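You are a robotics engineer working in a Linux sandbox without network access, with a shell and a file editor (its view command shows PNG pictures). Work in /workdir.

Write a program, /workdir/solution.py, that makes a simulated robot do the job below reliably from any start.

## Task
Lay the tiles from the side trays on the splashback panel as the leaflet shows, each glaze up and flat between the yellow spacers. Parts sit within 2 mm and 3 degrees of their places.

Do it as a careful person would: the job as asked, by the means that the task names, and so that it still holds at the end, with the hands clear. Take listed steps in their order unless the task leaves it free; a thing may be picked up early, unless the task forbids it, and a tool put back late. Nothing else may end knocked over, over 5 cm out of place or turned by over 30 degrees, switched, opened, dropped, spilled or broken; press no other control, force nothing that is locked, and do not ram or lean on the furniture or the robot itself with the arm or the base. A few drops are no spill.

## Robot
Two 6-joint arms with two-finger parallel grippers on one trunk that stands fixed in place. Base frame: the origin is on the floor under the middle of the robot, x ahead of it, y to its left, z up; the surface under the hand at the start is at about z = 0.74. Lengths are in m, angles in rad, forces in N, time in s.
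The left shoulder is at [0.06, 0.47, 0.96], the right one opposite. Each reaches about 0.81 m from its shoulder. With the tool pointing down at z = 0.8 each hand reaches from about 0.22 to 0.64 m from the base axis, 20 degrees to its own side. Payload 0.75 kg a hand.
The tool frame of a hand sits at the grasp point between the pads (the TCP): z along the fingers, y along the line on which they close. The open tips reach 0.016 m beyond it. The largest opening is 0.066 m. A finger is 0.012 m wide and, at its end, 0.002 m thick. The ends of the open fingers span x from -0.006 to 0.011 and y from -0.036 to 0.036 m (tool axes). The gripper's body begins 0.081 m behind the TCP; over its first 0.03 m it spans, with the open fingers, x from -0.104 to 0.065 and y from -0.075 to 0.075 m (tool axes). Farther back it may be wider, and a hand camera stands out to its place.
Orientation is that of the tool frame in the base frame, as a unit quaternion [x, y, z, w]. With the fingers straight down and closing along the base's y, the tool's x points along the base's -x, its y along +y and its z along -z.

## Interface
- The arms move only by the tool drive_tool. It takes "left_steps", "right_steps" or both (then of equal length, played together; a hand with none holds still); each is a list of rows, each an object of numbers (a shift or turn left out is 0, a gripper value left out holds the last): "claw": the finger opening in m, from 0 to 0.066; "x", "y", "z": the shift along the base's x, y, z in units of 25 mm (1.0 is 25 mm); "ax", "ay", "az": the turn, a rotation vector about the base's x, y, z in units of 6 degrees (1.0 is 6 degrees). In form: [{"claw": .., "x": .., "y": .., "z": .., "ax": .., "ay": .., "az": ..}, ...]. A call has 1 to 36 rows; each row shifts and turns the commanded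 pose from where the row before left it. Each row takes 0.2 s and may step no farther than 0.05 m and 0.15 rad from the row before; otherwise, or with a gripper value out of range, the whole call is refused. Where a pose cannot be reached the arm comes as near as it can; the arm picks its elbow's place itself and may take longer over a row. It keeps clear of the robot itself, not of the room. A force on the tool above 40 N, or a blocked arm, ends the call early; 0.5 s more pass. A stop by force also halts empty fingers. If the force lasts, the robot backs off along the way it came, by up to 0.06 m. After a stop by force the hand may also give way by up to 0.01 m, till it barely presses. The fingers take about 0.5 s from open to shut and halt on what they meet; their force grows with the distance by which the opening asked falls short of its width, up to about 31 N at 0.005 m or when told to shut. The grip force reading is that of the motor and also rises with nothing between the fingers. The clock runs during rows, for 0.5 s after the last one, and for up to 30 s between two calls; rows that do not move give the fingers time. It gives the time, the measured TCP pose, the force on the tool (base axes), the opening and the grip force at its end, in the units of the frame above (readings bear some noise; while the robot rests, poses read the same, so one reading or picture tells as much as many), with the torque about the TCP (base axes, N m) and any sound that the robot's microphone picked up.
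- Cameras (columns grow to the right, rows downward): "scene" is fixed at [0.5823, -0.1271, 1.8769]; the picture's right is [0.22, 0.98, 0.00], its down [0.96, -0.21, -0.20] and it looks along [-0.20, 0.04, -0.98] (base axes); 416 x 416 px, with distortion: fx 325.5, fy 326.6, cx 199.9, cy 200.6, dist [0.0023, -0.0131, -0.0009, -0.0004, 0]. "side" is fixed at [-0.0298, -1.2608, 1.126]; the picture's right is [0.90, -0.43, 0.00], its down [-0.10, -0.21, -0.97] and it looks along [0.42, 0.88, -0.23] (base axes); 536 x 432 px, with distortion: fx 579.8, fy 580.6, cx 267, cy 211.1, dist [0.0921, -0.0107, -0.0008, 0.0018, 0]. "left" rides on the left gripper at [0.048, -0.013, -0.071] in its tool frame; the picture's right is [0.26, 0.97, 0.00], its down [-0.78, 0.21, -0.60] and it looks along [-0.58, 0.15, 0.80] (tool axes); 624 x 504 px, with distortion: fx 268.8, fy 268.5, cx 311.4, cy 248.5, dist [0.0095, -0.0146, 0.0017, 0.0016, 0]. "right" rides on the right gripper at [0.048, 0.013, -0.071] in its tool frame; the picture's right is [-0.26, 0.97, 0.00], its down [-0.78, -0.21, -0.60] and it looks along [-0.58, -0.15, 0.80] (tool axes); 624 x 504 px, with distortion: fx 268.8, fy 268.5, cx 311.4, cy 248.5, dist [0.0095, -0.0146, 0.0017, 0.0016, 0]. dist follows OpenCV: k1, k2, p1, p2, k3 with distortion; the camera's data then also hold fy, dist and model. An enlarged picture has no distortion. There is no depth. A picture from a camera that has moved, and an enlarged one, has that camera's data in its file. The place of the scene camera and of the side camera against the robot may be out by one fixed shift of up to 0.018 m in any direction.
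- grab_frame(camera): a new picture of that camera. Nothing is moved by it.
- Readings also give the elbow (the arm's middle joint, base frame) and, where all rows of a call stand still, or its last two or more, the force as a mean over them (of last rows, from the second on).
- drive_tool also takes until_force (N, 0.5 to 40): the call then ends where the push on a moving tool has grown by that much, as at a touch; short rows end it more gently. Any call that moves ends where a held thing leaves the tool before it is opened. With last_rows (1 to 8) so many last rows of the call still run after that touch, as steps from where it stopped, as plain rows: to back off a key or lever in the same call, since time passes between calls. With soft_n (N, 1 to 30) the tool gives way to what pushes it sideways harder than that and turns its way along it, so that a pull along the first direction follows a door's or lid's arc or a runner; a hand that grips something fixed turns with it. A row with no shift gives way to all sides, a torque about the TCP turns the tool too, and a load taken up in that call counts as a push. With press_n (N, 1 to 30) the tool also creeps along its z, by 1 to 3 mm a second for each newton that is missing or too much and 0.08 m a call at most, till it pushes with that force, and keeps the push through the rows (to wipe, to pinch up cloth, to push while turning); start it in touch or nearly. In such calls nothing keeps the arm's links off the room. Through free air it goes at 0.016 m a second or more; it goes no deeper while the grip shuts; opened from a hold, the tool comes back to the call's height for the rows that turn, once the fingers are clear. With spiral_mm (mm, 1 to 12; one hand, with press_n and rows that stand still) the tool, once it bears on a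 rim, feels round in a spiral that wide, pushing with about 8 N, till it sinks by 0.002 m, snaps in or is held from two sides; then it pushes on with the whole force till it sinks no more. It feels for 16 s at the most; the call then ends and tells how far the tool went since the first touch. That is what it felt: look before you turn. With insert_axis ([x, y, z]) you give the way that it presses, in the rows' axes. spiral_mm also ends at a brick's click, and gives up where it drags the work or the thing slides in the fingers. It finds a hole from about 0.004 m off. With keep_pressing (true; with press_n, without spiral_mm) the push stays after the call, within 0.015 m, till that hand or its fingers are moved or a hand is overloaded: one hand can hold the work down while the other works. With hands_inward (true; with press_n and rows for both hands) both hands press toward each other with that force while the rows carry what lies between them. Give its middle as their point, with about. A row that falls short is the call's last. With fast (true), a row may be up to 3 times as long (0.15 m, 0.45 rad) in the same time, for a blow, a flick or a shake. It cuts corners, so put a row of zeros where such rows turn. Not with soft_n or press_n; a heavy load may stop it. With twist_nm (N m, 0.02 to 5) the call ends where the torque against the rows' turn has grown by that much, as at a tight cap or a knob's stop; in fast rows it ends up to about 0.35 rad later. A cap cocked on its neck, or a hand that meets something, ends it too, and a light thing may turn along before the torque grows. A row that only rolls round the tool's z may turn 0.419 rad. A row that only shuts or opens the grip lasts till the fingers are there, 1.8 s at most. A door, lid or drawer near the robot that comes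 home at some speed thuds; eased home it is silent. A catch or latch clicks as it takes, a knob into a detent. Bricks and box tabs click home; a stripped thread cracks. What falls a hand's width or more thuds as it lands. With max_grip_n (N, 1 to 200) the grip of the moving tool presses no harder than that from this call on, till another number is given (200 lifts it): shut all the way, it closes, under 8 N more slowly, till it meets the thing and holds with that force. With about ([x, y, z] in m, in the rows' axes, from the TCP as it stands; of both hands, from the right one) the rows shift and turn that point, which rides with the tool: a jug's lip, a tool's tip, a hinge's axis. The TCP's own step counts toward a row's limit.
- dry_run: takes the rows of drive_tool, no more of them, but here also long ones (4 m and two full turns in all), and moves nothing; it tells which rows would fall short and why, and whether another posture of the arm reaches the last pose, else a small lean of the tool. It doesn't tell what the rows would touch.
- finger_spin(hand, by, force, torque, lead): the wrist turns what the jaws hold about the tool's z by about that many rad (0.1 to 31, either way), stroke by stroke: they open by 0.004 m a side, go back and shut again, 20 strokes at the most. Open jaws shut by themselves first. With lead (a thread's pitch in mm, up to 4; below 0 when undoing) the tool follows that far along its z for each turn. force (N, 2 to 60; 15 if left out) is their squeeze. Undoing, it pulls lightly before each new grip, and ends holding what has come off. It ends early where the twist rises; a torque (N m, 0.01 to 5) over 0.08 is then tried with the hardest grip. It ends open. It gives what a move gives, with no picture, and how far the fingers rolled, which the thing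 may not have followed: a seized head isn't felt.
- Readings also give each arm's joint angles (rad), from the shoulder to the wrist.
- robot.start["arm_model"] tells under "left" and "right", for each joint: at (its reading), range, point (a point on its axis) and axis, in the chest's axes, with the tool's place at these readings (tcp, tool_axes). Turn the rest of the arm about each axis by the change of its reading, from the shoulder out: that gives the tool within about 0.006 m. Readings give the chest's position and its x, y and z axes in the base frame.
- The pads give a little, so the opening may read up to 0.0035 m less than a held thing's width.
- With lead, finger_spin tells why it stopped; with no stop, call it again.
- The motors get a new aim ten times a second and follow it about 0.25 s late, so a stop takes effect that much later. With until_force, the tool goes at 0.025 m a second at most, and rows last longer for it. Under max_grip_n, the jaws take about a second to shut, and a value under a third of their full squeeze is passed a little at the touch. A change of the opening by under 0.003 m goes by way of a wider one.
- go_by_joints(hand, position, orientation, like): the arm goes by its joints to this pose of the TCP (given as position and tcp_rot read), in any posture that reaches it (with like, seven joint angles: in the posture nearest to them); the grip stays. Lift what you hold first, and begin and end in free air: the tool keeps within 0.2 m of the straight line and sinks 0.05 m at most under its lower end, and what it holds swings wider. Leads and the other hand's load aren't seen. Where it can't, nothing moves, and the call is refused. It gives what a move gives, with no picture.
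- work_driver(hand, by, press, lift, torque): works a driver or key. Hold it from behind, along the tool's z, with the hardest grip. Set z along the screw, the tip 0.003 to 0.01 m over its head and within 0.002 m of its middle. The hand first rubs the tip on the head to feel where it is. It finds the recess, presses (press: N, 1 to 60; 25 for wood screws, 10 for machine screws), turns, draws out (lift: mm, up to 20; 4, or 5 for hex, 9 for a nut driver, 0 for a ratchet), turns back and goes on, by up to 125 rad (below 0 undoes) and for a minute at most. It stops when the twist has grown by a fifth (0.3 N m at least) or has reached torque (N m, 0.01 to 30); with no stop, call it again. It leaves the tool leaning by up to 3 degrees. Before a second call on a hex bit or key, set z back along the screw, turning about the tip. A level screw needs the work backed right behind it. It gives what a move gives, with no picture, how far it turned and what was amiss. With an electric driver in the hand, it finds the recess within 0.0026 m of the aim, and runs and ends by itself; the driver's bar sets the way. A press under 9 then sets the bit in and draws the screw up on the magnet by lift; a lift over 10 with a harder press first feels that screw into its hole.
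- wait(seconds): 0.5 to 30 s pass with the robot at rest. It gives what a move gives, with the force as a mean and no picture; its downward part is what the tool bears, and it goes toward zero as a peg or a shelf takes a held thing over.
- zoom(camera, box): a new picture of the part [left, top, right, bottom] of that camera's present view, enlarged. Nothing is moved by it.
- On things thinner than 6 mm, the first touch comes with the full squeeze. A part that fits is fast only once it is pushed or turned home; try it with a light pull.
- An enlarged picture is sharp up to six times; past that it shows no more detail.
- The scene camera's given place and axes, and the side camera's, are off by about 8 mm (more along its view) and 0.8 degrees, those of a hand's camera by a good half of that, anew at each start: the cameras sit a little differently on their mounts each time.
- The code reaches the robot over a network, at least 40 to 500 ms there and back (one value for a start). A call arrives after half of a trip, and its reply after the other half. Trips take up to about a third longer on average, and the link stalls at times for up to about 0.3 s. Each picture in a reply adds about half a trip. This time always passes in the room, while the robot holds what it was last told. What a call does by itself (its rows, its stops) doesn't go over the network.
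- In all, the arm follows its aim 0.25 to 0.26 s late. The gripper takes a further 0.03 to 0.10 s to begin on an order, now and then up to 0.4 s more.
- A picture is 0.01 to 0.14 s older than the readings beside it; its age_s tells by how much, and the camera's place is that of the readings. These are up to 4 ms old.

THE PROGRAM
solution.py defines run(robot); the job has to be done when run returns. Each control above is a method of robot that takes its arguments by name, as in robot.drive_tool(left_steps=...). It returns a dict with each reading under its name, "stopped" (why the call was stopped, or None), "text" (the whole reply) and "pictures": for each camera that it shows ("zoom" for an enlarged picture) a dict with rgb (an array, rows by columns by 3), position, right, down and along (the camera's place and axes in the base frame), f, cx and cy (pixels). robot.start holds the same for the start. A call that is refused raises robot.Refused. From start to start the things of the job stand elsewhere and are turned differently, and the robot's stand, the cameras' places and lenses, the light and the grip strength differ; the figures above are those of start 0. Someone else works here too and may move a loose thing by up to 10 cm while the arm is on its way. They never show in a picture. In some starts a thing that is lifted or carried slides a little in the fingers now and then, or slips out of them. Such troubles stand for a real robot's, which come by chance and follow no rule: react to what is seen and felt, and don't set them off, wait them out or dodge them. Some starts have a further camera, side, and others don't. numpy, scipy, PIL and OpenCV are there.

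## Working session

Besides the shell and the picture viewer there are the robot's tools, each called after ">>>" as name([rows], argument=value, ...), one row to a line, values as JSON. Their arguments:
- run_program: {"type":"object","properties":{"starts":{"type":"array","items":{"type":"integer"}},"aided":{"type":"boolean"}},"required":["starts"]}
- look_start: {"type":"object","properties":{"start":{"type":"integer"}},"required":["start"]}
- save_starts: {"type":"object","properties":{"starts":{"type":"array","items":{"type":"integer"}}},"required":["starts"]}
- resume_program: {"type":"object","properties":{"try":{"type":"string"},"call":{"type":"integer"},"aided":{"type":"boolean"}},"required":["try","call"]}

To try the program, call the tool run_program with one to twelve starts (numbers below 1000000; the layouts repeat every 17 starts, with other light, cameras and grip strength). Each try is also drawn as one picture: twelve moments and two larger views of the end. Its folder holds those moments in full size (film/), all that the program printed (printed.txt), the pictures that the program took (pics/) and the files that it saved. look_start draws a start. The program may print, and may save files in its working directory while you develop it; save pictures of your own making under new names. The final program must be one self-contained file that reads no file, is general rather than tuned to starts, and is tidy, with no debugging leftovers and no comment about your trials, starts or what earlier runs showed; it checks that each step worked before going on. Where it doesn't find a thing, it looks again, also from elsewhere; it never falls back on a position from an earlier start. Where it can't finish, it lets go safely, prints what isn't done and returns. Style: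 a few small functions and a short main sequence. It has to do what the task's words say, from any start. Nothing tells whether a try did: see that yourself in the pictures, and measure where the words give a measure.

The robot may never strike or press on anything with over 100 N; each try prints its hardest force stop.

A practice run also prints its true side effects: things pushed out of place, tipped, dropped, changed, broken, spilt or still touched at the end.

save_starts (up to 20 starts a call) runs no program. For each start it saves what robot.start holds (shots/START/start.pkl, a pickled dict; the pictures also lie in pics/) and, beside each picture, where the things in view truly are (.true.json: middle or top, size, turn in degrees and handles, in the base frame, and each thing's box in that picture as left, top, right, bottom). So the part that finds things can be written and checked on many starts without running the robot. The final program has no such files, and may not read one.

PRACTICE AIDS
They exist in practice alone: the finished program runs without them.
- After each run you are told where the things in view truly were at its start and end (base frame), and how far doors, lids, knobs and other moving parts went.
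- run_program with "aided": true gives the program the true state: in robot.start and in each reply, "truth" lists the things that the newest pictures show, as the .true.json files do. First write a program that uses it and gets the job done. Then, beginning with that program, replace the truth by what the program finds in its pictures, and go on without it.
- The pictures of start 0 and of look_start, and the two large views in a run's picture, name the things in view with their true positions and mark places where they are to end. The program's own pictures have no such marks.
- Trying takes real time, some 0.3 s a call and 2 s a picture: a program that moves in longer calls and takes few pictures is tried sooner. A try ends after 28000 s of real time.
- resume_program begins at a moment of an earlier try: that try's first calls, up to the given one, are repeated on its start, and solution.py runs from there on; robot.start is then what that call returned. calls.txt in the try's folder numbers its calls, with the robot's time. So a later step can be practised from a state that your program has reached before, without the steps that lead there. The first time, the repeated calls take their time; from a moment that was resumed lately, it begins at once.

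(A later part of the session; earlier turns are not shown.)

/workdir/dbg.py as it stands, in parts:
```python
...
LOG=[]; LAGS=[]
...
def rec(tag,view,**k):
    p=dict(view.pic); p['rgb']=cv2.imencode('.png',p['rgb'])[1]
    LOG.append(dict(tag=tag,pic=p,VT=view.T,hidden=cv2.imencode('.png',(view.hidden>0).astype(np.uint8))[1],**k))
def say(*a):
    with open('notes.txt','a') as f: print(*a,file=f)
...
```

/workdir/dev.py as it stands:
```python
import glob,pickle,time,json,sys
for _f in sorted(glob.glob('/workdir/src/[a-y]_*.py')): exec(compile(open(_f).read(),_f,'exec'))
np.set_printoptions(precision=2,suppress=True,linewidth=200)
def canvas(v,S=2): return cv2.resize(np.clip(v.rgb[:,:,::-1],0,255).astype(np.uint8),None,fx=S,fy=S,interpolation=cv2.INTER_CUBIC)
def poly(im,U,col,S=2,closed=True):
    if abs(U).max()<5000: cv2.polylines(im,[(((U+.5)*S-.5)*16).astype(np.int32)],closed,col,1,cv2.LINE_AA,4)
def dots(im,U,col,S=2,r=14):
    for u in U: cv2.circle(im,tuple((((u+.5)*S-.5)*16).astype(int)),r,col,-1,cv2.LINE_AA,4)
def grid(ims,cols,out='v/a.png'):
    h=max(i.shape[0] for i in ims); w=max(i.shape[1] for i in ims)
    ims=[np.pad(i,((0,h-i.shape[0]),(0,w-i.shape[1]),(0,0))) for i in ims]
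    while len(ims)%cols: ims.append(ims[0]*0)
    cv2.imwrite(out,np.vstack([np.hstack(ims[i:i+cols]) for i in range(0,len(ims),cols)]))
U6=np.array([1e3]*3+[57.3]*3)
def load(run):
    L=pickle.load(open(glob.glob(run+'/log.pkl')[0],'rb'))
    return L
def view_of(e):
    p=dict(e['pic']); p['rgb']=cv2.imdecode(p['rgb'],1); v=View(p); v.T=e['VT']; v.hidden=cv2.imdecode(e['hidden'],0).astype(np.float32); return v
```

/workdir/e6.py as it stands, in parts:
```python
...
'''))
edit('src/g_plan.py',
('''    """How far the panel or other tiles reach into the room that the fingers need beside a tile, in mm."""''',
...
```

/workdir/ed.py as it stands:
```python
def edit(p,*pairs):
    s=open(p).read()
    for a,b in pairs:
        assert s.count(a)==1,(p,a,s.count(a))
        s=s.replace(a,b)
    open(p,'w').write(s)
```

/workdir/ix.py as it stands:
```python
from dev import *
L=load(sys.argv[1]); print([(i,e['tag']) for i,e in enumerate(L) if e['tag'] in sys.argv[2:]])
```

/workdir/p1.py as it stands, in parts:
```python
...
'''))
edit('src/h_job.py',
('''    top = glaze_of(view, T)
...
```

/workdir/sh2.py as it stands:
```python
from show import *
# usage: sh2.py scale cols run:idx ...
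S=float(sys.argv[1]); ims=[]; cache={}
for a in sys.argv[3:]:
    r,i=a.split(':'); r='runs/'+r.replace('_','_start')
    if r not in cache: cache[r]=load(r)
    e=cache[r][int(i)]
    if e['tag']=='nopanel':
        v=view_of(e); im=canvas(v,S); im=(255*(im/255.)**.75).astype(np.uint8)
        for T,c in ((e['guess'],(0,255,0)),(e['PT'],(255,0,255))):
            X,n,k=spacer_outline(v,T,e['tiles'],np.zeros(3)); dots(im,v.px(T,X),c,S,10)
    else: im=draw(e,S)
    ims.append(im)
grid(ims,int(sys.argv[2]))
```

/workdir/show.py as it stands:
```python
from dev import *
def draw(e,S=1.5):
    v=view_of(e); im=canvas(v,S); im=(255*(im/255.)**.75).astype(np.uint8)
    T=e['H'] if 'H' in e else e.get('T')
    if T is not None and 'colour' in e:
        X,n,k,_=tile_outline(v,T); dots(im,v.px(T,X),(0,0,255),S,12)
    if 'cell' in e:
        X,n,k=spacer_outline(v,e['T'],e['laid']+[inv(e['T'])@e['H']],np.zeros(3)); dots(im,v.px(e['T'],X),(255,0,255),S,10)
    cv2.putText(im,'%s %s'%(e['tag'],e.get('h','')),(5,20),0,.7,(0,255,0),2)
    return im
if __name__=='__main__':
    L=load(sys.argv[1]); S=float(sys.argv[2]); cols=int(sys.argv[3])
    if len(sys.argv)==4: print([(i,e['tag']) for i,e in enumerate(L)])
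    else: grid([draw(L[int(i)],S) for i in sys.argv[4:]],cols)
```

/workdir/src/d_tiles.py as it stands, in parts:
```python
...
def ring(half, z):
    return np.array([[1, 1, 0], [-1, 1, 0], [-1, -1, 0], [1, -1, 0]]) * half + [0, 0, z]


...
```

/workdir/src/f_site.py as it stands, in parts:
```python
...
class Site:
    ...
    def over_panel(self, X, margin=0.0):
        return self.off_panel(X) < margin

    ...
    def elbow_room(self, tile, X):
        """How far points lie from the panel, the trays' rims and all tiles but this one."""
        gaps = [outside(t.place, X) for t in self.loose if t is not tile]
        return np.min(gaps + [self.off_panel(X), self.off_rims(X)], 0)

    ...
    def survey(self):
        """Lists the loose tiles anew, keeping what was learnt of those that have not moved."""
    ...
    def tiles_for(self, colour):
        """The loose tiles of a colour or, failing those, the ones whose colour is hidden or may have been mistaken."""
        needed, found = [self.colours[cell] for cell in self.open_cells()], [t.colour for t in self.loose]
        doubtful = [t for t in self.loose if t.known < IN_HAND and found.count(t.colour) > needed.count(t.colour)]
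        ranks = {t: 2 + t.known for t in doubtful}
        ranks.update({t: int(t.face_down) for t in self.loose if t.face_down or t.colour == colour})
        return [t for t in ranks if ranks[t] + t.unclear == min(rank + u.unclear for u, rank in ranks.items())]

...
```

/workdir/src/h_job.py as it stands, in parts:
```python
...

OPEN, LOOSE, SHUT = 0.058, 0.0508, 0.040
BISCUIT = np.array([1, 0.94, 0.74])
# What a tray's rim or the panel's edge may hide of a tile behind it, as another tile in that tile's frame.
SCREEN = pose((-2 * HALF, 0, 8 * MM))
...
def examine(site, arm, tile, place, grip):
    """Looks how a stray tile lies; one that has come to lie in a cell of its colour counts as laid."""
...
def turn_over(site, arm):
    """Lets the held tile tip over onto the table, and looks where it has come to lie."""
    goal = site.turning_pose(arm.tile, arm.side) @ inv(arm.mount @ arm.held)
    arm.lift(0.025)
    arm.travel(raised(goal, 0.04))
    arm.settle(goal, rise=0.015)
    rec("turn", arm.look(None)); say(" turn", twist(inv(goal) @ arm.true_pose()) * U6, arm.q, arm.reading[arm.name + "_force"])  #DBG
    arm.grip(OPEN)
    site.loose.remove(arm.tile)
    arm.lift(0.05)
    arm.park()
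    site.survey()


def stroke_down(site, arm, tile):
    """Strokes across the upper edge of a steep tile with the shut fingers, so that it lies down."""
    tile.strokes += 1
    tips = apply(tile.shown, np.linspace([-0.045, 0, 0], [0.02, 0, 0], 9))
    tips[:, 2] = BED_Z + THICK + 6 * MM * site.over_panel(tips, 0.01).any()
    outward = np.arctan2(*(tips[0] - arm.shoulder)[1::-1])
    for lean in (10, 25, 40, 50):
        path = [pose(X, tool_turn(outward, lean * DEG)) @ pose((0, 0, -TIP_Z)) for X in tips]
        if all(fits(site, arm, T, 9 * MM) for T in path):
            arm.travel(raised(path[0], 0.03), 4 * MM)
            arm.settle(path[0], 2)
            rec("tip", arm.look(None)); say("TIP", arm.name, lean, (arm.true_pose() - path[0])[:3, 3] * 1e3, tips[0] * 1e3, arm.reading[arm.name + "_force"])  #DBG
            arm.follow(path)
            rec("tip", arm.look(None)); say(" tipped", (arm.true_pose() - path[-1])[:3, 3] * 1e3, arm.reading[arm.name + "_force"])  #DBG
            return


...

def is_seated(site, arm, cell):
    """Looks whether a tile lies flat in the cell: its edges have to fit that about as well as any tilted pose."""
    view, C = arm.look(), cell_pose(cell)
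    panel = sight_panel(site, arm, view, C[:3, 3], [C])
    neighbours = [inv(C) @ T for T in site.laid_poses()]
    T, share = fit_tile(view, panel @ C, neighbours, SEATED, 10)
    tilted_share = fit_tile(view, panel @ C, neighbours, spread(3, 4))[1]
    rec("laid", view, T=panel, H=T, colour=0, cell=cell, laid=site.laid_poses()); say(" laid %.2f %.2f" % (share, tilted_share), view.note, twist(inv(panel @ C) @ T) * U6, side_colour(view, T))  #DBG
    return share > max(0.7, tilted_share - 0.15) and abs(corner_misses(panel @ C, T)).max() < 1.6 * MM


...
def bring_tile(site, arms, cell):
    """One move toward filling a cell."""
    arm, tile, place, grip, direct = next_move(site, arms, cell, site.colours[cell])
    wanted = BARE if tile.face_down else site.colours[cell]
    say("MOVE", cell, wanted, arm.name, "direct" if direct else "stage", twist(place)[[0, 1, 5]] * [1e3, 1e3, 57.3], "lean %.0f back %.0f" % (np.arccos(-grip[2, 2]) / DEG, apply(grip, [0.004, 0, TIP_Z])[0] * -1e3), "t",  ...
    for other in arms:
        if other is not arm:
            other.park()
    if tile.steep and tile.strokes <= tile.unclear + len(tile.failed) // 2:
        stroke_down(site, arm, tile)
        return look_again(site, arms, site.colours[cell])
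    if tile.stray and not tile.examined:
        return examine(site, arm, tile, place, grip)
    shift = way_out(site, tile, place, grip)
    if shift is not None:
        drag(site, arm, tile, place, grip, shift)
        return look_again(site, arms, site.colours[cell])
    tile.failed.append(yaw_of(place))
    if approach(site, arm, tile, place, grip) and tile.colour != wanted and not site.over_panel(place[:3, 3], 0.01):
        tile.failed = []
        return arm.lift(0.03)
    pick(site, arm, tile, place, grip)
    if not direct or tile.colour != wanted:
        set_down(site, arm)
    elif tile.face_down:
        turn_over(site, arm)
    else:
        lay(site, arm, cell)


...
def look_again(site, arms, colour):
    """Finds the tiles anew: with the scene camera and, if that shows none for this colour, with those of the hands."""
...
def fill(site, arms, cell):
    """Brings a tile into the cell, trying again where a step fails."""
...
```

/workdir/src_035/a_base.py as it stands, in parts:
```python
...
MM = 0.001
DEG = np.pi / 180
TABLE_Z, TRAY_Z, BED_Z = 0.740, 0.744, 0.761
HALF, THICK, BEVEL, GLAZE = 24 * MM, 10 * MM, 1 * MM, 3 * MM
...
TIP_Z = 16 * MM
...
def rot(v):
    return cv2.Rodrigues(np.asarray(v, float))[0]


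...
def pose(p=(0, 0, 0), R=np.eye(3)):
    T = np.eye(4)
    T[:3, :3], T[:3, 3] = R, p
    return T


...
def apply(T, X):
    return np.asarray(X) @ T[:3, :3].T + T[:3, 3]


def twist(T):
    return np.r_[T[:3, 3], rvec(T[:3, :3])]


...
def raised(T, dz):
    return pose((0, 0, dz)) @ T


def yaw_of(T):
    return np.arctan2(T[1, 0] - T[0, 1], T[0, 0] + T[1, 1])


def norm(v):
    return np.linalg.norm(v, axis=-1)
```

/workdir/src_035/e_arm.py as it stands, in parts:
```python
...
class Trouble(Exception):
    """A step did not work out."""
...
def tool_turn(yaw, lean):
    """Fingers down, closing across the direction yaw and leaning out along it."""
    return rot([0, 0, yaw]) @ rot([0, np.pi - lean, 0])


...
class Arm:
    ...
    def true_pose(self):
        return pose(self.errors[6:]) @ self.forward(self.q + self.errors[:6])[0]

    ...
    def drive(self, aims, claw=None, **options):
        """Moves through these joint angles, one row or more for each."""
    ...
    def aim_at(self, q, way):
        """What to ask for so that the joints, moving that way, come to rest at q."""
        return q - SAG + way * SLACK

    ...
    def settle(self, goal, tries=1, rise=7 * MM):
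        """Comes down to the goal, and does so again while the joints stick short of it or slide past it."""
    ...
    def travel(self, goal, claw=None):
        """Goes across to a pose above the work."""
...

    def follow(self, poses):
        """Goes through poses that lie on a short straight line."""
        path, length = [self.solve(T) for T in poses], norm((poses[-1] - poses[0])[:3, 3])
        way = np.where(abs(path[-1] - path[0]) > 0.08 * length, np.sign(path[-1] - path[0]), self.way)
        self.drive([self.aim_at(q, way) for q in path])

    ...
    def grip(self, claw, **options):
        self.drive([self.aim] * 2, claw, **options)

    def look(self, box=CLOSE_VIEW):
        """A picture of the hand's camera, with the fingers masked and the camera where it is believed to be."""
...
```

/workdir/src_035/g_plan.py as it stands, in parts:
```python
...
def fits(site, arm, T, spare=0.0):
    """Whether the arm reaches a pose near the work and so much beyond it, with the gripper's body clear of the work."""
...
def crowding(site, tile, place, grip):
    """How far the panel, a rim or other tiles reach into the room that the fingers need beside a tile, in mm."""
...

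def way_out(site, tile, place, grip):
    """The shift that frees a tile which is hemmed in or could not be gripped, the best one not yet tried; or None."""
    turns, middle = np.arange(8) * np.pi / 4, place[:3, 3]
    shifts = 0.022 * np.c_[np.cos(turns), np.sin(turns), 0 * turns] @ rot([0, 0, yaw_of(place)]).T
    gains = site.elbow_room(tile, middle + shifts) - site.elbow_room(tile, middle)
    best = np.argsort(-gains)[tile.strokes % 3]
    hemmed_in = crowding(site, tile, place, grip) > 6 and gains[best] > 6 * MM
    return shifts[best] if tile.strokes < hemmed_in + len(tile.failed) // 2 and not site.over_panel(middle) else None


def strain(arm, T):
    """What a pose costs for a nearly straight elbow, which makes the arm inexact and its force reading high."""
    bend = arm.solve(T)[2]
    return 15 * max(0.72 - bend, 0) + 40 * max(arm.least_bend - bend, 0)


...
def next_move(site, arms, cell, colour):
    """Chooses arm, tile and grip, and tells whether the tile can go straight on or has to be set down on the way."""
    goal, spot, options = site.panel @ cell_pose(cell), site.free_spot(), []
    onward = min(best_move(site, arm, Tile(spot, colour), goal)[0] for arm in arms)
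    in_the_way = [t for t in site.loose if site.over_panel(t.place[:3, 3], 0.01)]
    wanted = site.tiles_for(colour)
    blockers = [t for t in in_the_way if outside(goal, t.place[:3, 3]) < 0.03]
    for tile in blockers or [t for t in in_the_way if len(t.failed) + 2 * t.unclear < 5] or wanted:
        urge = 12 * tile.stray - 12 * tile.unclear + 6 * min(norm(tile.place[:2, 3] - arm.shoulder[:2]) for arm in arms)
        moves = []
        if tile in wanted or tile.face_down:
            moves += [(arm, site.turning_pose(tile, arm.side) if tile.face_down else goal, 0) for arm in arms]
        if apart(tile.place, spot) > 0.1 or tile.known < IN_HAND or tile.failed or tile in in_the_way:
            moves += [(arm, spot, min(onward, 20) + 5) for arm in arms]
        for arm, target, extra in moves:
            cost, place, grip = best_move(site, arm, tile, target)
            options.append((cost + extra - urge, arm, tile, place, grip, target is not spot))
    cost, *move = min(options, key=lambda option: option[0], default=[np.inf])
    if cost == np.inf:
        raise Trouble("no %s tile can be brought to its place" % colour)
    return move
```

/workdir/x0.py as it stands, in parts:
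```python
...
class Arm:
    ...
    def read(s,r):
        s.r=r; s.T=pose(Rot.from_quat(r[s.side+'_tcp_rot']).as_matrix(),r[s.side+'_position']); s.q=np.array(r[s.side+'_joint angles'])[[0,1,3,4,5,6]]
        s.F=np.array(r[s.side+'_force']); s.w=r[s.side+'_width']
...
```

```bash
cd /workdir; cat > p3.py <<'E'
from ed import edit
import re
s=open('src/h_job.py').read()
a=s.index('def stroke_down'); b=s.index('def is_seated')
s=s[:a]+'''def touch_down(site, arm, tips, claw):
    """Brings the fingertips down to the first of these points, and returns the poses that take them through all."""
    outward = np.arctan2(*(tips[0] - arm.shoulder)[1::-1])
    for lean in (10, 0, -12, 25, 40, 50):
        path = [pose(X, tool_turn(outward, lean * DEG)) @ pose((0, 0, -TIP_Z)) for X in tips]
        if all(fits(site, arm, T, 9 * MM) for T in path):
            arm.travel(raised(path[0], 0.03), claw)
            arm.settle(path[0], rise=0.012)
            rec("tip", arm.look(None)); say("TOUCH", arm.name, lean, tips[0] * 1e3, (tips[-1] - tips[0]) * 1e3, (arm.true_pose() - path[0])[:3, 3] * 1e3, arm.reading[arm.name + "_force"])  #DBG
            return path
    raise Trouble("a tile is out of reach")


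def stroke_down(site, arm, tile):
    """Strokes across the upper edge of a steep tile with the shut fingers, so that it lies down."""
    tile.strokes += 1
    tips = apply(tile.shown, np.linspace([-0.045, 0, 0], [0.02, 0, 0], 9))
    tips[:, 2] = BED_Z + THICK + 6 * MM * site.over_panel(tips, 0.01).any()
    arm.follow(touch_down(site, arm, tips, 4 * MM))
    rec("tip", arm.look(None)); say(" tipped", arm.reading[arm.name + "_force"])  #DBG


def drag(site, arm, tile, shift):
    """Drags a tile aside, with the fingertips pressing on its top."""
    tile.strokes, tile.examined = tile.strokes + 1, False
    top = apply(tile.place, [0, 0, THICK + 2 * MM])
    path = touch_down(site, arm, np.linspace(top, top + shift, 8), 0.016)
    arm.follow(path[:1] * 6 + path, press_n=PRESS)
    rec("tip", arm.look(None)); say(" dragged", PRESS, (arm.true_pose() - path[0])[:3, 3] * 1e3, arm.reading[arm.name + "_force"], arm.reading["text"][:200])  #DBG


'''+s[b:]
open('src/h_job.py','w').write(s)
edit('src/h_job.py',
('''OPEN, LOOSE, SHUT = 0.058, 0.0508, 0.040
''','''OPEN, LOOSE, SHUT = 0.058, 0.0508, 0.040
PRESS = 3
'''),
('''    say("MOVE", cell, wanted, arm.name, "direct" if direct else "stage", twist(place)[[0, 1, 5]] * [1e3, 1e3, 57.3], "lean %.0f back %.0f" % (np.arccos(-grip[2, 2]) / DEG, apply(grip, [0.004, 0, TIP_Z])[0] * -1e3), "t",''',
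 '''    say("MOVE", cell, wanted, arm.name, "direct" if direct else "stage", twist(place)[[0, 1, 5]] * [1e3, 1e3, 57.3], "NOGRIP" if grip is None else "lean %.0f back %.0f" % (np.arccos(-grip[2, 2]) / DEG, apply(grip, [0.004, 0, TIP_Z])[0] * -1e3), "t",'''),
('''    if tile.stray and not tile.examined:
        return examine(site, arm, tile, place, grip)
    shift = way_out(site, tile, place, grip)
    if shift is not None:
        drag(site, arm, tile, place, grip, shift)
''','''    if tile.stray and not tile.examined and grip is not None:
        return examine(site, arm, tile, place, grip)
    shift = way_out(site, arm, tile, place, grip)
    if shift is not None:
        drag(site, arm, tile, shift)
'''),
('''    site.survey()
    for arm in () if site.tiles_for(colour) else arms:
''','''    site.survey()
    for arm in () if any(tile.unclear != 2 for tile in site.tiles_for(colour)) else arms:
'''))
edit('src/e_arm.py',
('''    def follow(self, poses):''','''    def follow(self, poses, **options):'''),
('''        self.drive([self.aim_at(q, way) for q in path])''','''        self.drive([self.aim_at(q, way) for q in path], **options)'''))
s=open('src/g_plan.py').read()
a=s.index('def way_out'); b=s.index('def strain')
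s=s[:a]+'''def way_out(site, arm, tile, place, grip):
    """The shift that frees a tile which is hemmed in or cannot be gripped, the best one not yet tried; or None."""
    turns, middle = np.arange(8) * np.pi / 4, place[:3, 3]
    shifts = 0.025 * np.c_[np.cos(turns), np.sin(turns), 0 * turns] @ rot([0, 0, yaw_of(place)]).T
    gains = site.elbow_room(tile, middle + shifts) - site.elbow_room(tile, middle)
    awkward = abs(norm((middle + shifts - arm.shoulder)[:, :2]) - 0.42)
    best = np.argsort(awkward / 3 - gains)[tile.strokes % 3]
    if grip is None:
        return shifts[best]
    hemmed_in = crowding(site, tile, place, grip) > 6 and gains[best] > 6 * MM
    return shifts[best] if tile.strokes < hemmed_in + len(tile.failed) // 2 and not site.over_panel(middle) else None


'''+s[b:]
open('src/g_plan.py','w').write(s)
edit('src/g_plan.py',
('''            options.append((cost + extra - urge, arm, tile, place, grip, target is not spot))
''','''            options.append((cost + extra - urge, arm, tile, place, grip, target is not spot))
        if tile.stray and tile.strokes < 4 and not site.over_panel(tile.place[:3, 3]):
            nearer = min(arms, key=lambda arm: norm(tile.place[:3, 3] - arm.shoulder))
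            options.append((100 + tile.strokes, nearer, tile, tile.place, None, False))
'''),
('''    """Chooses arm, tile and grip, and tells whether the tile can go straight on or has to be set down on the way."""''',
 '''    """Chooses arm, tile and grip (None to drag it), and tells whether it goes straight on or is set down on the way."""'''))
E
python3 p3.py
cat > sab5.py <<'E'

# dev only: drags tiles about, in all directions
def lay_all(site, arms):
    global PRESS
    dice = np.random.default_rng(int(site.panel[0, 3] * 1e6))
    LOG[:] = [e for e in LOG if e["tag"] == "survey"][:6]
    for T, half in site.trays:
        corners = apply(T, ring(1, 0) * [*(half - .03), 0])
        for corner in sorted(corners, key=lambda c: c[0]):
            arm = arms[int(corner[1] > 0)]
            for sign in (1, -1):
                tile = min(site.loose, key=lambda t: norm(t.place[:3, 3] - corner))
                if sign > 0: shift = (corner - tile.place[:3, 3]) * [1, 1, 0]; shift *= 0.025 / norm(shift)
                else: shift = -shift
                PRESS = int(dice.choice([2, 3, 5])); before = tile.place[:3, 3].copy()
                try: drag(site, arm, tile, shift)
                except Trouble as t: say("sab trouble", t)
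                look_again(site, arms, "white")
                tile = min(site.loose, key=lambda t: norm(t.place[:3, 3] - before - shift / 2))
                say("SAB", PRESS, "r %.2f" % norm((before - arm.shoulder)[:2]), shift[:2] * 1e3, "moved", (tile.place[:2, 3] - before[:2]) * 1e3, "park miss", (arm.true_pose()[:3, 3] - [0.22, 0.74 * arm.side, 1.0]) * 1e3)
    PRESS = 3
    for cell in [c for c in site.colours if c[0] == 2][:1] + [(1, 5)]:
        fill(site, arms, cell)
    site.colours = {}
E
./mk.sh sab5.py
```

```text
(no output)
```

>>> run_program(starts=[98,105])

```text
start 98: the program ran to its end; ended at 555 s after 286 calls; force stops 0; side effects: none; picture: runs/036_start98/film.png
truly, at the start (base frame, m): small black tile middle [0.577, 0.309, 0.749], turned -95.0 degrees; small black tile middle [0.505, 0.317, 0.749], turned -96.0 degrees; small black tile middle [0.433, 0.324, 0.749], turned -96.0 degrees; small blue tile middle [0.584, 0.38, 0.749], turned -99.0 degrees; small blue tile middle [0.512, 0.388, 0.749], turned -97.0 degrees; small blue tile middle [0.442, 0.395, 0.749], turned -95.0 degrees; small white tile middle [0.598, -0.468, 0.749], turned 149.0 degrees; small white tile middle [0.519, -0.476, 0.749], turned -76.0 degrees; small white tile middle [0.451, -0.495, 0.749], turned -77.0 degrees; small white tile middle [0.381, -0.513, 0.749], turned -78.0 degrees; small white tile middle [0.57, -0.388, 0.749], turned -72.0 degrees; small white tile middle [0.5, -0.407, 0.749], turned -76.0 degrees; small white tile middle [0.432, -0.425, 0.749], turned -73.0 degrees; small white tile middle [0.363, -0.444, 0.749], turned -77.0 degrees; small white tile middle [0.552, -0.321, 0.749], turned -74.0 degrees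; small white tile middle [0.482, -0.339, 0.749], turned -74.0 degrees
truly, at the end (base frame, m): small black tile middle [0.584, 0.307, 0.749], turned -94.0 degrees; small black tile middle [0.505, 0.317, 0.749], turned -96.0 degrees; small black tile middle [0.439, 0.327, 0.749], turned -96.0 degrees; small blue tile middle [0.586, 0.383, 0.749], turned -99.0 degrees; small blue tile middle [0.512, 0.388, 0.749], turned -97.0 degrees; small blue tile middle [0.496, 0.067, 0.766], turned -90.0 degrees; small white tile middle [0.599, -0.468, 0.749], turned 149.0 degrees; small white tile middle [0.519, -0.476, 0.749], turned -76.0 degrees; small white tile middle [0.451, -0.495, 0.749], turned -77.0 degrees; small white tile middle [0.387, -0.5, 0.749], turned -78.0 degrees; small white tile middle [0.57, -0.388, 0.749], turned -72.0 degrees; small white tile middle [0.5, -0.407, 0.749], turned -76.0 degrees; small white tile middle [0.432, -0.425, 0.749], turned -73.0 degrees; small white tile middle [0.363, -0.444, 0.749], turned -77.0 degrees; small white tile middle [0.566, -0.316, 0.749], turned -74.0 degrees; small white tile middle [0.482, -0.339, 0.749], turned -74.0 degrees
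laid 2

start 105: the program ran to its end; ended at 522 s after 289 calls; force stops 0; side effects: none; picture: runs/036_start105/film.png
truly, at the start (base frame, m): small black tile middle [0.576, 0.302, 0.749], turned -88.0 degrees; small black tile middle [0.503, 0.301, 0.749], turned -89.0 degrees; small black tile middle [0.431, 0.299, 0.749], turned -89.0 degrees; small blue tile middle [0.574, 0.373, 0.749], turned -92.0 degrees; small blue tile middle [0.502, 0.372, 0.749], turned -90.0 degrees; small blue tile middle [0.431, 0.37, 0.749], turned -88.0 degrees; small white tile middle [0.553, -0.532, 0.749], turned -109.0 degrees; small white tile middle [0.484, -0.51, 0.749], turned -109.0 degrees; small white tile middle [0.417, -0.488, 0.749], turned -111.0 degrees; small white tile middle [0.349, -0.464, 0.749], turned -111.0 degrees; small white tile middle [0.575, -0.464, 0.749], turned -106.0 degrees; small white tile middle [0.506, -0.441, 0.749], turned -109.0 degrees; small white tile middle [0.44, -0.419, 0.749], turned -107.0 degrees; small white tile middle [0.371, -0.396, 0.749], turned -110.0 degrees; small white tile middle [0.614, -0.391, 0.749], turned 81.0 degrees; small white tile middle [0.529, -0.375, 0.749], turned -107.0 degrees
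truly, at the end (base frame, m): small black tile middle [0.579, 0.301, 0.749], turned -88.0 degrees; small black tile middle [0.504, 0.3, 0.749], turned -89.0 degrees; small black tile middle [0.437, 0.302, 0.749], turned -90.0 degrees; small blue tile middle [0.495, 0.067, 0.766], turned -90.0 degrees; small blue tile middle [0.502, 0.372, 0.749], turned -90.0 degrees; small blue tile middle [0.439, 0.367, 0.749], turned -89.0 degrees; small white tile middle [0.56, -0.535, 0.749], turned -109.0 degrees; small white tile middle [0.484, -0.51, 0.749], turned -109.0 degrees; small white tile middle [0.417, -0.488, 0.749], turned -111.0 degrees; small white tile middle [0.355, -0.462, 0.749], turned -111.0 degrees; small white tile middle [0.575, -0.464, 0.749], turned -106.0 degrees; small white tile middle [0.506, -0.441, 0.749], turned -109.0 degrees; small white tile middle [0.44, -0.419, 0.749], turned -107.0 degrees; small white tile middle [0.371, -0.396, 0.749], turned -110.0 degrees; small white tile middle [0.625, -0.387, 0.749], turned 75.0 degrees; small white tile middle [0.529, -0.375, 0.749], turned -107.0 degrees
laid 2
```

```bash
cd /workdir; grep -h -E "TOUCH|dragged|SAB|trouble|TROUBLE" runs/036*/notes.txt | sed -E 's/ +/ /g; s/\[ /[/g' | cut -c1-125 | head -100; grep -h -m1 dragged runs/036_start98/notes.txt
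```

```text
TOUCH right 0 [342. -464. 756.] [-21.67 -12.47 0. ] [0.48 0.66 0.7 ] [1.7, -1.2, 4.9]
 dragged 3 [-11.19 -10.02 -3.33] [9.2, 1.4, -0.8] clock: 74.5
SAB 3 r 0.28 [-21.67 -12.47] moved [0.5 -0.5] park miss [-0.14 1.94 -12.36]
TOUCH right 0 [342.5 -464.5 756. ] [21.67 12.47 0. ] [0.98 0.4 -2.08] [2.0, -1.2, 5.4]
 dragged 2 [16.46 9.8 -3.83] [-13.5, -3.1, 10.3] clock: 95.9
SAB 2 r 0.28 [21.67 12.47] moved [5.5 2. ] park miss [-0.52 0.71 -4.77]
TOUCH right 10 [388.5 -329. 756. ] [-12.02 21.92 0. ] [-0.07 -0.03 -1.35] [1.8, 1.3, 5.5]
 dragged 3 [-4.39 23.85 -2.04] [-1.1, -1.7, 5.0] clock: 118.8
SAB 3 r 0.36 [-12.02 21.92] moved [1.5 0. ] park miss [2.66 1.76 -14.66]
TOUCH right 10 [390. -329. 756.] [12.02 -21.92 0. ] [1.12 -0. -2.05] [1.5, 0.0, 7.4]
 dragged 5 [9.47 -14.1 -1.98] [-10.3, 1.3, 8.2] clock: 141.9
SAB 5 r 0.36 [12.02 -21.92] moved [6. -10.5] park miss [0.67 1.21 -4.07]
TOUCH right 10 [546. -533. 756.] [13.19 -21.24 0. ] [0.34 1.03 -0.92] [2.3, 0.8, 3.8]
 dragged 3 [13.54 -13.77 -3.39] [-13.9, 3.9, 6.4] clock: 164.7
SAB 3 r 0.49 [13.19 -21.24] moved [3. -1.5] park miss [1.29 -0.89 -2.48]
TOUCH right 10 [549. -534.5 756. ] [-13.19 21.24 0. ] [0.26 -0.56 -0.94] [1.5, -0.5, 4.9]
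 dragged 3 [1.12 8.46 -3.1 ] [13.2, -5.3, 3.0] clock: 187.1
SAB 3 r 0.49 [-13.19 21.24] moved [3.5 -0.5] park miss [5.26 0.59 -20.26]
TOUCH right 10 [606. -390.5 756. ] [18.81 16.47 0. ] [1.65 -2.11 -3.21] [-0.4, -0.3, 7.5]
 dragged 5 [18.98 7.26 -3.37] [-18.3, -3.8, 8.2] clock: 210.3
SAB 5 r 0.55 [18.81 16.47] moved [6. 1.5] park miss [0.58 0.51 -4.27]
TOUCH right 10 [612. -389. 756.] [-18.81 -16.47 0. ] [0.18 -1.8 -1.53] [-0.2, -0.2, 4.1]
 dragged 5 [4.78 -1.38 -3.06] [17.2, 4.6, 9.3] clock: 234.4
SAB 5 r 0.56 [-18.81 -16.47] moved [4.5 3. ] park miss [8.73 2.46 -32.35]
TOUCH left 10 [422. 368. 756.] [-16.18 19.06 0. ] [-0.99 1.19 -0.13] [-2.4, 0.6, 5.0]
 dragged 3 [-2.65 9.36 -1.18] [10.6, -4.7, 1.7] clock: 257.7
SAB 3 r 0.38 [-16.18 19.06] moved [6. 0.] park miss [3.66 -3.6 -14.75]
TOUCH left 10 [428. 368. 756.] [16.18 -19.06 0. ] [-0.33 0.65 -2.25] [-3.1, 0.8, 11.5]
 dragged 3 [15.45 -15.49 -1.8 ] [-10.6, 4.8, 7.1] clock: 280.4
SAB 3 r 0.38 [16.18 -19.06] moved [4.5 -3. ] park miss [0.74 -2.43 -3.54]
TOUCH left 10 [423.5 298. 756. ] [-18.83 -16.45 0. ] [0.39 0.1 -0.4 ] [0.9, -0.9, 4.0]
 dragged 2 [-10.23 -18.13 -2.08] [8.7, -3.3, -0.5] clock: 303.5
SAB 2 r 0.40 [-18.83 -16.45] moved [0. -0.5] park miss [3.69 -2.77 -10.93]
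TOUCH left 10 [423.5 297.5 756. ] [18.83 16.45 0. ] [0.5 0.35 -2. ] [0.8, -1.6, 5.2]
 dragged 3 [13.98 12.32 -2.21] [-10.1, 2.5, 6.5] clock: 326.9
SAB 3 r 0.40 [18.83 16.45] moved [6. 3.5] park miss [0.25 -2.22 -2.46]
TOUCH left 10 [567.5 371.5 756. ] [18.68 16.62 0. ] [-1.55 -0.28 -1.96] [-0.9, 0.1, 4.0]
 dragged 5 [17.22 6.37 -2.57] [-14.9, 0.1, 6.6] clock: 349.8
SAB 5 r 0.52 [18.68 16.62] moved [3. 0.] park miss [1.93 -1.52 -3.66]
TOUCH left 10 [570.5 371.5 756. ] [-18.68 -16.62 0. ] [-0.84 -0.3 -1.49] [-1.3, -0.6, 3.9]
 dragged 2 [-6.25 -9.63 -2.17] [15.4, 0.3, -0.4] clock: 373.1
SAB 2 r 0.52 [-18.68 -16.62] moved [-1.5 0. ] park miss [4.27 -2.39 -13.55]
TOUCH left 10 [567.5 301. 756. ] [16.94 -18.38 0. ] [0.02 0.36 -3.22] [-8.8, 2.3, 8.4]
 dragged 5 [19.97 -11.7 -3.22] [-16.1, 6.3, 6.8] clock: 396.9
SAB 5 r 0.53 [16.94 -18.38] moved [4.5 -3. ] park miss [2.34 -1.62 -2.9 ]
TOUCH left 10 [572. 298. 756.] [-16.94 18.38 0. ] [0.55 0.86 -1.47] [1.1, -0.4, 4.2]
 dragged 2 [-7.33 8.7 -2.56] [15.1, -6.1, 0.2] clock: 420.8
SAB 2 r 0.54 [-16.94 18.38] moved [-1.5 1.5] park miss [4.84 -3.19 -15.17]
TOUCH right 0 [327.5 -389.5 756. ] [-20.94 13.66 0. ] [0.72 -0.21 0.67] [1.9, 0.8, 5.6]
 dragged 2 [-16.31 15.28 -2.64] [8.8, 2.8, -7.2] clock: 77.7
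SAB 2 r 0.28 [-20.94 13.66] moved [0. 0.] park miss [-0.85 1.6 -8.94]
TOUCH right 0 [327.5 -389.5 756. ] [20.94 -13.66 0. ] [0.37 -0.54 -2.27] [2.5, 0.1, 4.9]
 dragged 2 [14.21 -10.26 -3.62] [-13.3, 1.0, 9.3] clock: 101.1
SAB 2 r 0.28 [20.94 -13.66] moved [8.5 -5.5] park miss [0.37 0.83 -4.32]
TOUCH right 10 [365. -530.5 756. ] [-11.76 -22.06 0. ] [0.67 0.17 -0.44] [2.5, -0.9, 5.4]
 dragged 3 [-1.69 -23.87 1.61] [3.6, -0.5, 3.7] clock: 124.4
SAB 3 r 0.31 [-11.76 -22.06] moved [0. 0.] park miss [3.15 0.41 -10.24]
TOUCH right 10 [365. -530.5 756. ] [11.76 22.06 0. ] [1.06 0.08 -2.32] [3.0, -1.1, 5.0]
 dragged 5 [8.65 17.06 -2.79] [-12.1, -2.1, 9.8] clock: 146.8
SAB 5 r 0.31 [11.76 22.06] moved [6. 13.5] park miss [1.07 1.92 -2.65]
TOUCH right 10 [538.5 -330.5 756. ] [13.07 21.31 0. ] [-1.99 -0.39 -2.43] [-1.1, -0.5, 3.9]
 dragged 5 [14.37 13.38 -3.78] [-13.0, -6.2, 6.7] clock: 170.7
SAB 5 r 0.50 [13.07 21.31] moved [1.5 1.5] park miss [1.25 2.22 -3.86]
TOUCH right 10 [540. -329. 756.] [-13.07 -21.31 0. ] [0.42 0.26 -1.7 ] [1.2, 0.1, 5.1]
 dragged 5 [5.98 -1.07 -3.86] [14.1, 8.2, 6.1] clock: 196.0
SAB 5 r 0.50 [-13.07 -21.31] moved [12. 3.] park miss [7.71 4.77 -27.42]
TOUCH right 10 [585.5 -481. 756. ] [23. -9.8 0. ] [2.8 0.18 -4.69] [1.5, -1.6, 9.3]
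 dragged 3 [20.2 -4.73 -4.72] [-16.4, 0.5, 6.1] clock: 221.2
SAB 3 r 0.53 [23. -9.8] moved [2.5 -1. ] park miss [0.56 1.6 -2.54]
TOUCH right 10 [588. -482. 756.] [-23. 9.8 0. ] [0.03 0.32 -1.6 ] [2.9, 0.0, 4.3]
 dragged 2 [-12.83 5.84 -4.12] [16.1, -0.9, -2.4] clock: 245.7
SAB 2 r 0.53 [-23. 9.8] moved [-1.5 0. ] park miss [4.11 0.94 -15.23]
TOUCH left 10 [417.5 321.5 756. ] [-19.78 -15.29 0. ] [-0.27 0.41 0.69] [2.7, -1.0, 5.3]
 dragged 3 [-4.76 -14.87 -1.02] [6.0, -0.7, 10.1] clock: 269.9
SAB 3 r 0.39 [-19.78 -15.29] moved [1.5 -1.5] park miss [3.41 -2.06 -16.88]
TOUCH left 10 [419. 320. 756.] [19.78 15.29 0. ] [2.87 -0.18 -0.61] [-0.2, 0.6, 11.4]
 dragged 2 [15.86 13.57 -0.48] [-10.7, 1.2, 4.5] clock: 294.5
SAB 2 r 0.39 [19.78 15.29] moved [3. 3.5] park miss [1.27 -1.44 0.74]
TOUCH left 10 [426.5 392.5 756. ] [-15.48 19.63 0. ] [0.76 0.3 0.17] [2.8, -2.0, 5.3]
 dragged 2 [-8.29 15.64 -1.79] [11.2, -2.3, -3.4] clock: 318.3
SAB 2 r 0.37 [-15.48 19.63] moved [-1.5 1.5] park miss [1.94 -1.74 -10.88]
TOUCH left 10 [425. 394. 756.] [15.48 -19.63 0. ] [1.23 0.39 -0.72] [0.6, -0.8, 7.6]
 dragged 2 [11.84 -16.93 -0.66] [-10.6, 3.6, 5.8] clock: 341.9
SAB 2 r 0.37 [15.48 -19.63] moved [3. -4.5] park miss [-0.03 -1.63 -0.08]
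TOUCH left 10 [564.5 307. 756. ] [14.21 -20.57 0. ] [0.27 0.29 -0.13] [2.5, -1.0, 4.4]
 dragged 3 [13.88 -11.99 -0.34] [-17.0, 6.4, 5.9] clock: 365.7
SAB 3 r 0.53 [14.21 -20.57] moved [0. -1.5] park miss [1.18 -0.55 0.82]
TOUCH left 10 [564.5 305.5 756. ] [-14.21 20.57 0. ] [-0.66 0.81 -0.43] [2.2, -1.1, 4.6]
 dragged 3 [1.93 4.4 -0.42] [15.7, -8.1, 5.7] clock: 391.9
SAB 3 r 0.53 [-14.21 20.57] moved [4.5 -0.5] park miss [6.29 -2.39 -23.17]
TOUCH left 10 [569. 380. 756.] [20.08 14.9 0. ] [3.61 -0.5 -0.83] [-1.3, 0.3, 12.3]
 dragged 3 [16.14 9.69 -0.19] [-17.3, 1.0, 5.9] clock: 417.6
SAB 3 r 0.52 [20.08 14.9 ] moved [3. 3.] park miss [0.49 -0.31 1.45]
TOUCH left 10 [572. 383. 756.] [-20.08 -14.9 0. ] [-0.43 0.38 -0.26] [1.8, -1.0, 5.6]
 dragged 2 [-5.43 -4.62 -0.45] [16.1, 0.6, 1.3] clock: 442.9
SAB 2 r 0.52 [-20.08 -14.9 ] moved [0. -1.5] park miss [4.83 -1.17 -15.26]
 dragged 2 [-16.31  15.28  -2.64] [8.8, 2.8, -7.2] clock: 77.7
```

```bash
cd /workdir; grep -h -B2 -A4 -E "^DRAG" runs/034*/notes.txt runs/035*/notes.txt | grep -E "^DRAG|dragged|^MOVE|^SAB|^survey" | sed -E 's/ +/ /g; s/\[ /[/g; s/\([0-9.]+ [0-9.]+ [0-9.]+\)//g; s/unshown.*//' | cut -c1-130 | awk '/^MOVE|^SAB/{m=$0} /^DRAG/{print m; print "   " $0; d=1} /dragged/{print "   " $0} /^survey/&&d{print "   " $0; d=0}' | head -110
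```

```text
SAB press 0.006 from [507. -423.5] to [477.99 -445.11]
   DRAG [-29.01 -21.61 0. ] [-0.34 0.23 -1.77] [-6.2, -1.4, 19.2]
    dragged [-23.57 -17.78 -0.96] [10.1, 2.1, -4.3]
   survey 18 whi*0.490,-0.439 
SAB press 0.006 from [520.5 -282.5] to [498.13 -253.54]
   DRAG [-22.37 28.96 0. ] [1.06 -0.87 -1.75] [-11.4, -5.5, 24.5]
    dragged [-14.81 24.8 -0.42] [11.5, 3.7, -3.7]
   survey 18 whi*0.507,-0.258 whi*0.490,-0.439 
SAB press 0.006 from [384.5 386. ] to [350.9 404. ]
   DRAG [-33.6 18. 0. ] [1.84 0.28 -1.9 ] [-7.1, 0.5, 20.2]
    dragged [-26.21 13.58 -0.06] [9.5, -4.1, -3.3]
   survey 18 whi*0.507,-0.258 whi*0.364,0.398 whi*0.490,-0.439 
SAB press 0.002 from [411.5 323. ] to [394.16 291.3 ]
   DRAG [-17.34 -31.7 0. ] [0.58 -0.15 -0.9 ] [0.6, -0.1, 7.8]
    dragged [-12.31 -23.67 -1.33] [-4.5, 9.5, 9.1]
   survey 18 whi*0.507,-0.258 whi*0.364,0.398 whi*0.490,-0.439 bla*0.400,0.300 
SAB press 0.004 from [465. -435.5] to [428.34 -452.2 ]
   DRAG [-36.66 -16.7 0. ] [0.17 0.11 -0.74] [-6.5, 0.1, 18.0]
    dragged [-32.74 -15.25 0.36] [9.8, 2.7, -7.8]
   survey 18 
SAB press 0.002 from [507.5 -295. ] to [499.39 -266.79]
   DRAG [-8.11 28.21 0. ] [-0.59 0.36 -0.33] [-2.8, -1.1, 11.6]
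    dragged [-0.13 14.11 -0.13] [-5.1, -8.5, 11.3]
   survey 18 whi*0.508,-0.285 
SAB press 0.004 from [474.5 395. ] to [441.05 411.76]
   DRAG [-33.45 16.76 0. ] [0.3 0.41 -1.21] [-3.6, 0.1, 14.7]
    dragged [-29.32 15.88 0.24] [10.0, -1.7, -6.6]
   survey 18 whi*0.508,-0.285 
SAB press 0.002 from [491. 328.] to [475.77 294.56]
   DRAG [-15.23 -33.44 0. ] [-1.25 0.33 -1.21] [-3.6, 1.4, 9.6]
    dragged [-11.46 -24.96 -1.31] [-4.6, 5.7, 7.6]
   survey 18 whi*0.508,-0.285 bla*0.482,0.305 
SAB press 0.002 from [363.5 -485.5] to [333.31 -505.28]
   DRAG [-30.19 -19.78 0. ] [0.45 0.89 -0.2 ] [-1.2, -1.8, 13.4]
    dragged [-26.33 -21.54 2.04] [7.4, -2.9, -6.3]
   survey 18 
SAB press 0.004 from [384. -345.5] to [363.39 -315.35]
   DRAG [-20.61 30.15 0. ] [0.65 -0.47 -1.27] [-5.5, -1.0, 23.0]
    dragged [-16.31 31.67 0.17] [7.4, 2.8, -5.6]
   survey 18 
SAB press 0.004 from [380. 344.] to [349.38 366.67]
   DRAG [-30.62 22.67 0. ] [0.26 -0.93 -0.89] [-3.9, -0.8, 19.9]
    dragged [-26.98 20.21 0.19] [7.7, -4.2, -6.2]
   survey 18 
SAB press 0.002 from [389. 274.] to [369.87 237.27]
   DRAG [-19.13 -36.73 0. ] [1.23 -0.66 -0.39] [-2.6, 0.4, 14.3]
    dragged [-10.19 -27.15 -0.36] [-1.7, 11.3, 12.2]
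   survey 18 bla*0.382,0.259 
MOVE (2, 2) white right direct [739.51 -366.42 -21.54] lean 38 back -0 t 348.0
   DRAG [-20.18 -8.76 0. ] [0.2 0.82 0.11] [-14.3, -4.0, 8.7]
    dragged [-17.76 -5.55 0.52] [19.1, 6.6, -6.8]
   survey 16 bar*0.360,-0.033 whi*0.736,-0.366 
MOVE (2, 2) white right direct [701.7 -371.27 -9.31] lean 30 back -0 t 427.8
   DRAG [-17.87 -12.84 0. ] [0.61 0.09 -0.34] [-6.2, -1.7, 6.2]
    dragged [-15.5 -8.27 -0.39] [23.4, 5.8, -6.7]
   survey 15 whi*0.698,-0.374 
MOVE (0, 0) white right direct [432.21 -508.33 77.93] lean 18 back 1 t 1557.7
   DRAG [18.47 11.96 0. ] [0.69 -0.86 -0.34] [-5.2, -0.5, 11.5]
   survey 1 whi*0.434,-0.507 
MOVE (2, 2) white right direct [678.42 -439.88 18.2 ] lean 34 back -0 t 195.9
   DRAG [-19.64 9.92 0. ] [-0.51 0.24 -0.01] [-8.1, 0.3, 7.9]
    dragged [-15. 6.25 0.25] [18.6, -1.5, -6.2]
   survey 16 whi*0.675,-0.440 blu*0.454,0.320 
MOVE (1, 1) blue left stage [553.35 423.14 -15.37] lean 18 back 1 t 863.7
   DRAG [-19.12 -10.88 0. ] [-2.56 2.03 -0.51] [-11.7, 0.3, 12.2]
    dragged [-12.56 -7.26 0.47] [14.5, 1.1, -5.1]
   survey 9 whi*0.488,0.285 blu*0.548,0.422 
MOVE (1, 5) blue left direct [436.51 285.91 -89.62] lean 14 back 15 t 1041.3
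   DRAG [-22. -0.15 0. ] [-0.43 -0.22 -1.52] [-1.1, -0.1, 10.5]
    dragged [-17.61 0.8 -1.18] [13.9, -3.0, -5.4]
   survey 8 blu*0.426,0.283 whi*0.491,0.284 
MOVE (2, 4) white right stage [611.12 -341.03 -17.54] lean 18 back 1 t 101.8
   DRAG [-19.52 -10.14 0. ] [-0.82 1.51 -0.9 ] [-14.2, -4.4, 8.7]
    dragged [-16.43 -7.51 -0.42] [15.9, 5.3, -6.2]
   survey 18 whi*0.606,-0.341 
MOVE (1, 2) black left stage [643.18 358.37 14.93] lean 18 back 1 t 890.2
   DRAG [-19.04 11.02 0. ] [1.32 0.91 -0.31] [-10.0, 2.3, 8.0]
    dragged [-14.47 7.43 0.5 ] [17.7, -4.7, -6.6]
   survey 8 bla*0.638,0.356 
MOVE (2, 5) white right stage [581.16 -290.23 -79.41] lean 18 back 1 t 378.0
   DRAG [-12.46 -18.13 0. ] [1.07 -1.84 -1.46] [1.4, 0.9, 8.1]
    dragged [-11.69 -11.56 -1.2 ] [15.7, 8.4, -4.4]
   survey 16 bar*0.525,-0.255 whi*0.581,-0.291 
MOVE (1, 0) black left stage [420.75 284.19 9.23] lean 18 back 1 t 1470.0
   DRAG [12.86 17.85 0. ] [0.47 0.22 -1.01] [-3.1, -0.3, 10.3]
    dragged [3.13 1.2 -1.65] [-22.7, 1.3, 29.5]
   survey 8 whi*0.376,-0.003 whi*0.381,-0.077 bla*0.424,0.284 
MOVE (0, 1) white right direct [351.43 -555.45 14.9 ] lean 14 back 2 t 1750.2
   DRAG [11.03 19.03 0. ] [0.41 -0.34 -1.05] [-1.6, -1.8, 12.1]
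   survey 2 whi*0.350,-0.559 
MOVE (0, 1) white right direct [352.73 -555.27 -75.42] lean 18 back 1 t 1888.2
   DRAG [-5.53 21.29 0. ] [1.13 -0.61 -0.01] [-0.3, 0.9, 12.5]
    dragged [0.11 17.92 0.58] [8.3, -2.7, -2.7]
   survey 2 whi*0.351,-0.555 
MOVE (1, 5) blue left direct [540.83 391.67 -85.88] lean 26 back -0 t 806.5
   DRAG [-14.4 -16.64 0. ] [-0.54 1.07 -1.04] [-1.8, 1.0, 9.3]
    dragged [-8.66 -12.13 -0.5 ] [13.8, 1.4, -4.7]
   survey 12 blu*0.536,0.383 bla*0.576,-0.299 
MOVE (1, 5) blue left direct [539.28 387.99 5.25] lean 22 back 0 t 843.2
   DRAG [-21.91 -2.01 0. ] [1.3 1.24 -0.27] [-0.5, -0.9, 8.9]
    dragged [-17.04 -2.22 0.66] [11.0, -3.0, -5.1]
   survey 12 blu*0.533,0.382 bla*0.576,-0.299 
```

```bash
cd /workdir; python3 ix.py runs/036_start98 tip | cut -c1-300; python3 sh2.py 0.75 4 036_98:6 036_98:7 036_98:14 036_98:15 036_98:38 036_98:39 036_98:62 036_98:63
```

```text
[(6, 'tip'), (7, 'tip'), (14, 'tip'), (15, 'tip'), (22, 'tip'), (23, 'tip'), (30, 'tip'), (31, 'tip'), (38, 'tip'), (39, 'tip'), (46, 'tip'), (47, 'tip'), (54, 'tip'), (55, 'tip'), (62, 'tip'), (63, 'tip'), (70, 'tip'), (71, 'tip'), (78, 'tip'), (79, 'tip'), (86, 'tip'), (87, 'tip'), (94, 'tip'), (9
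```

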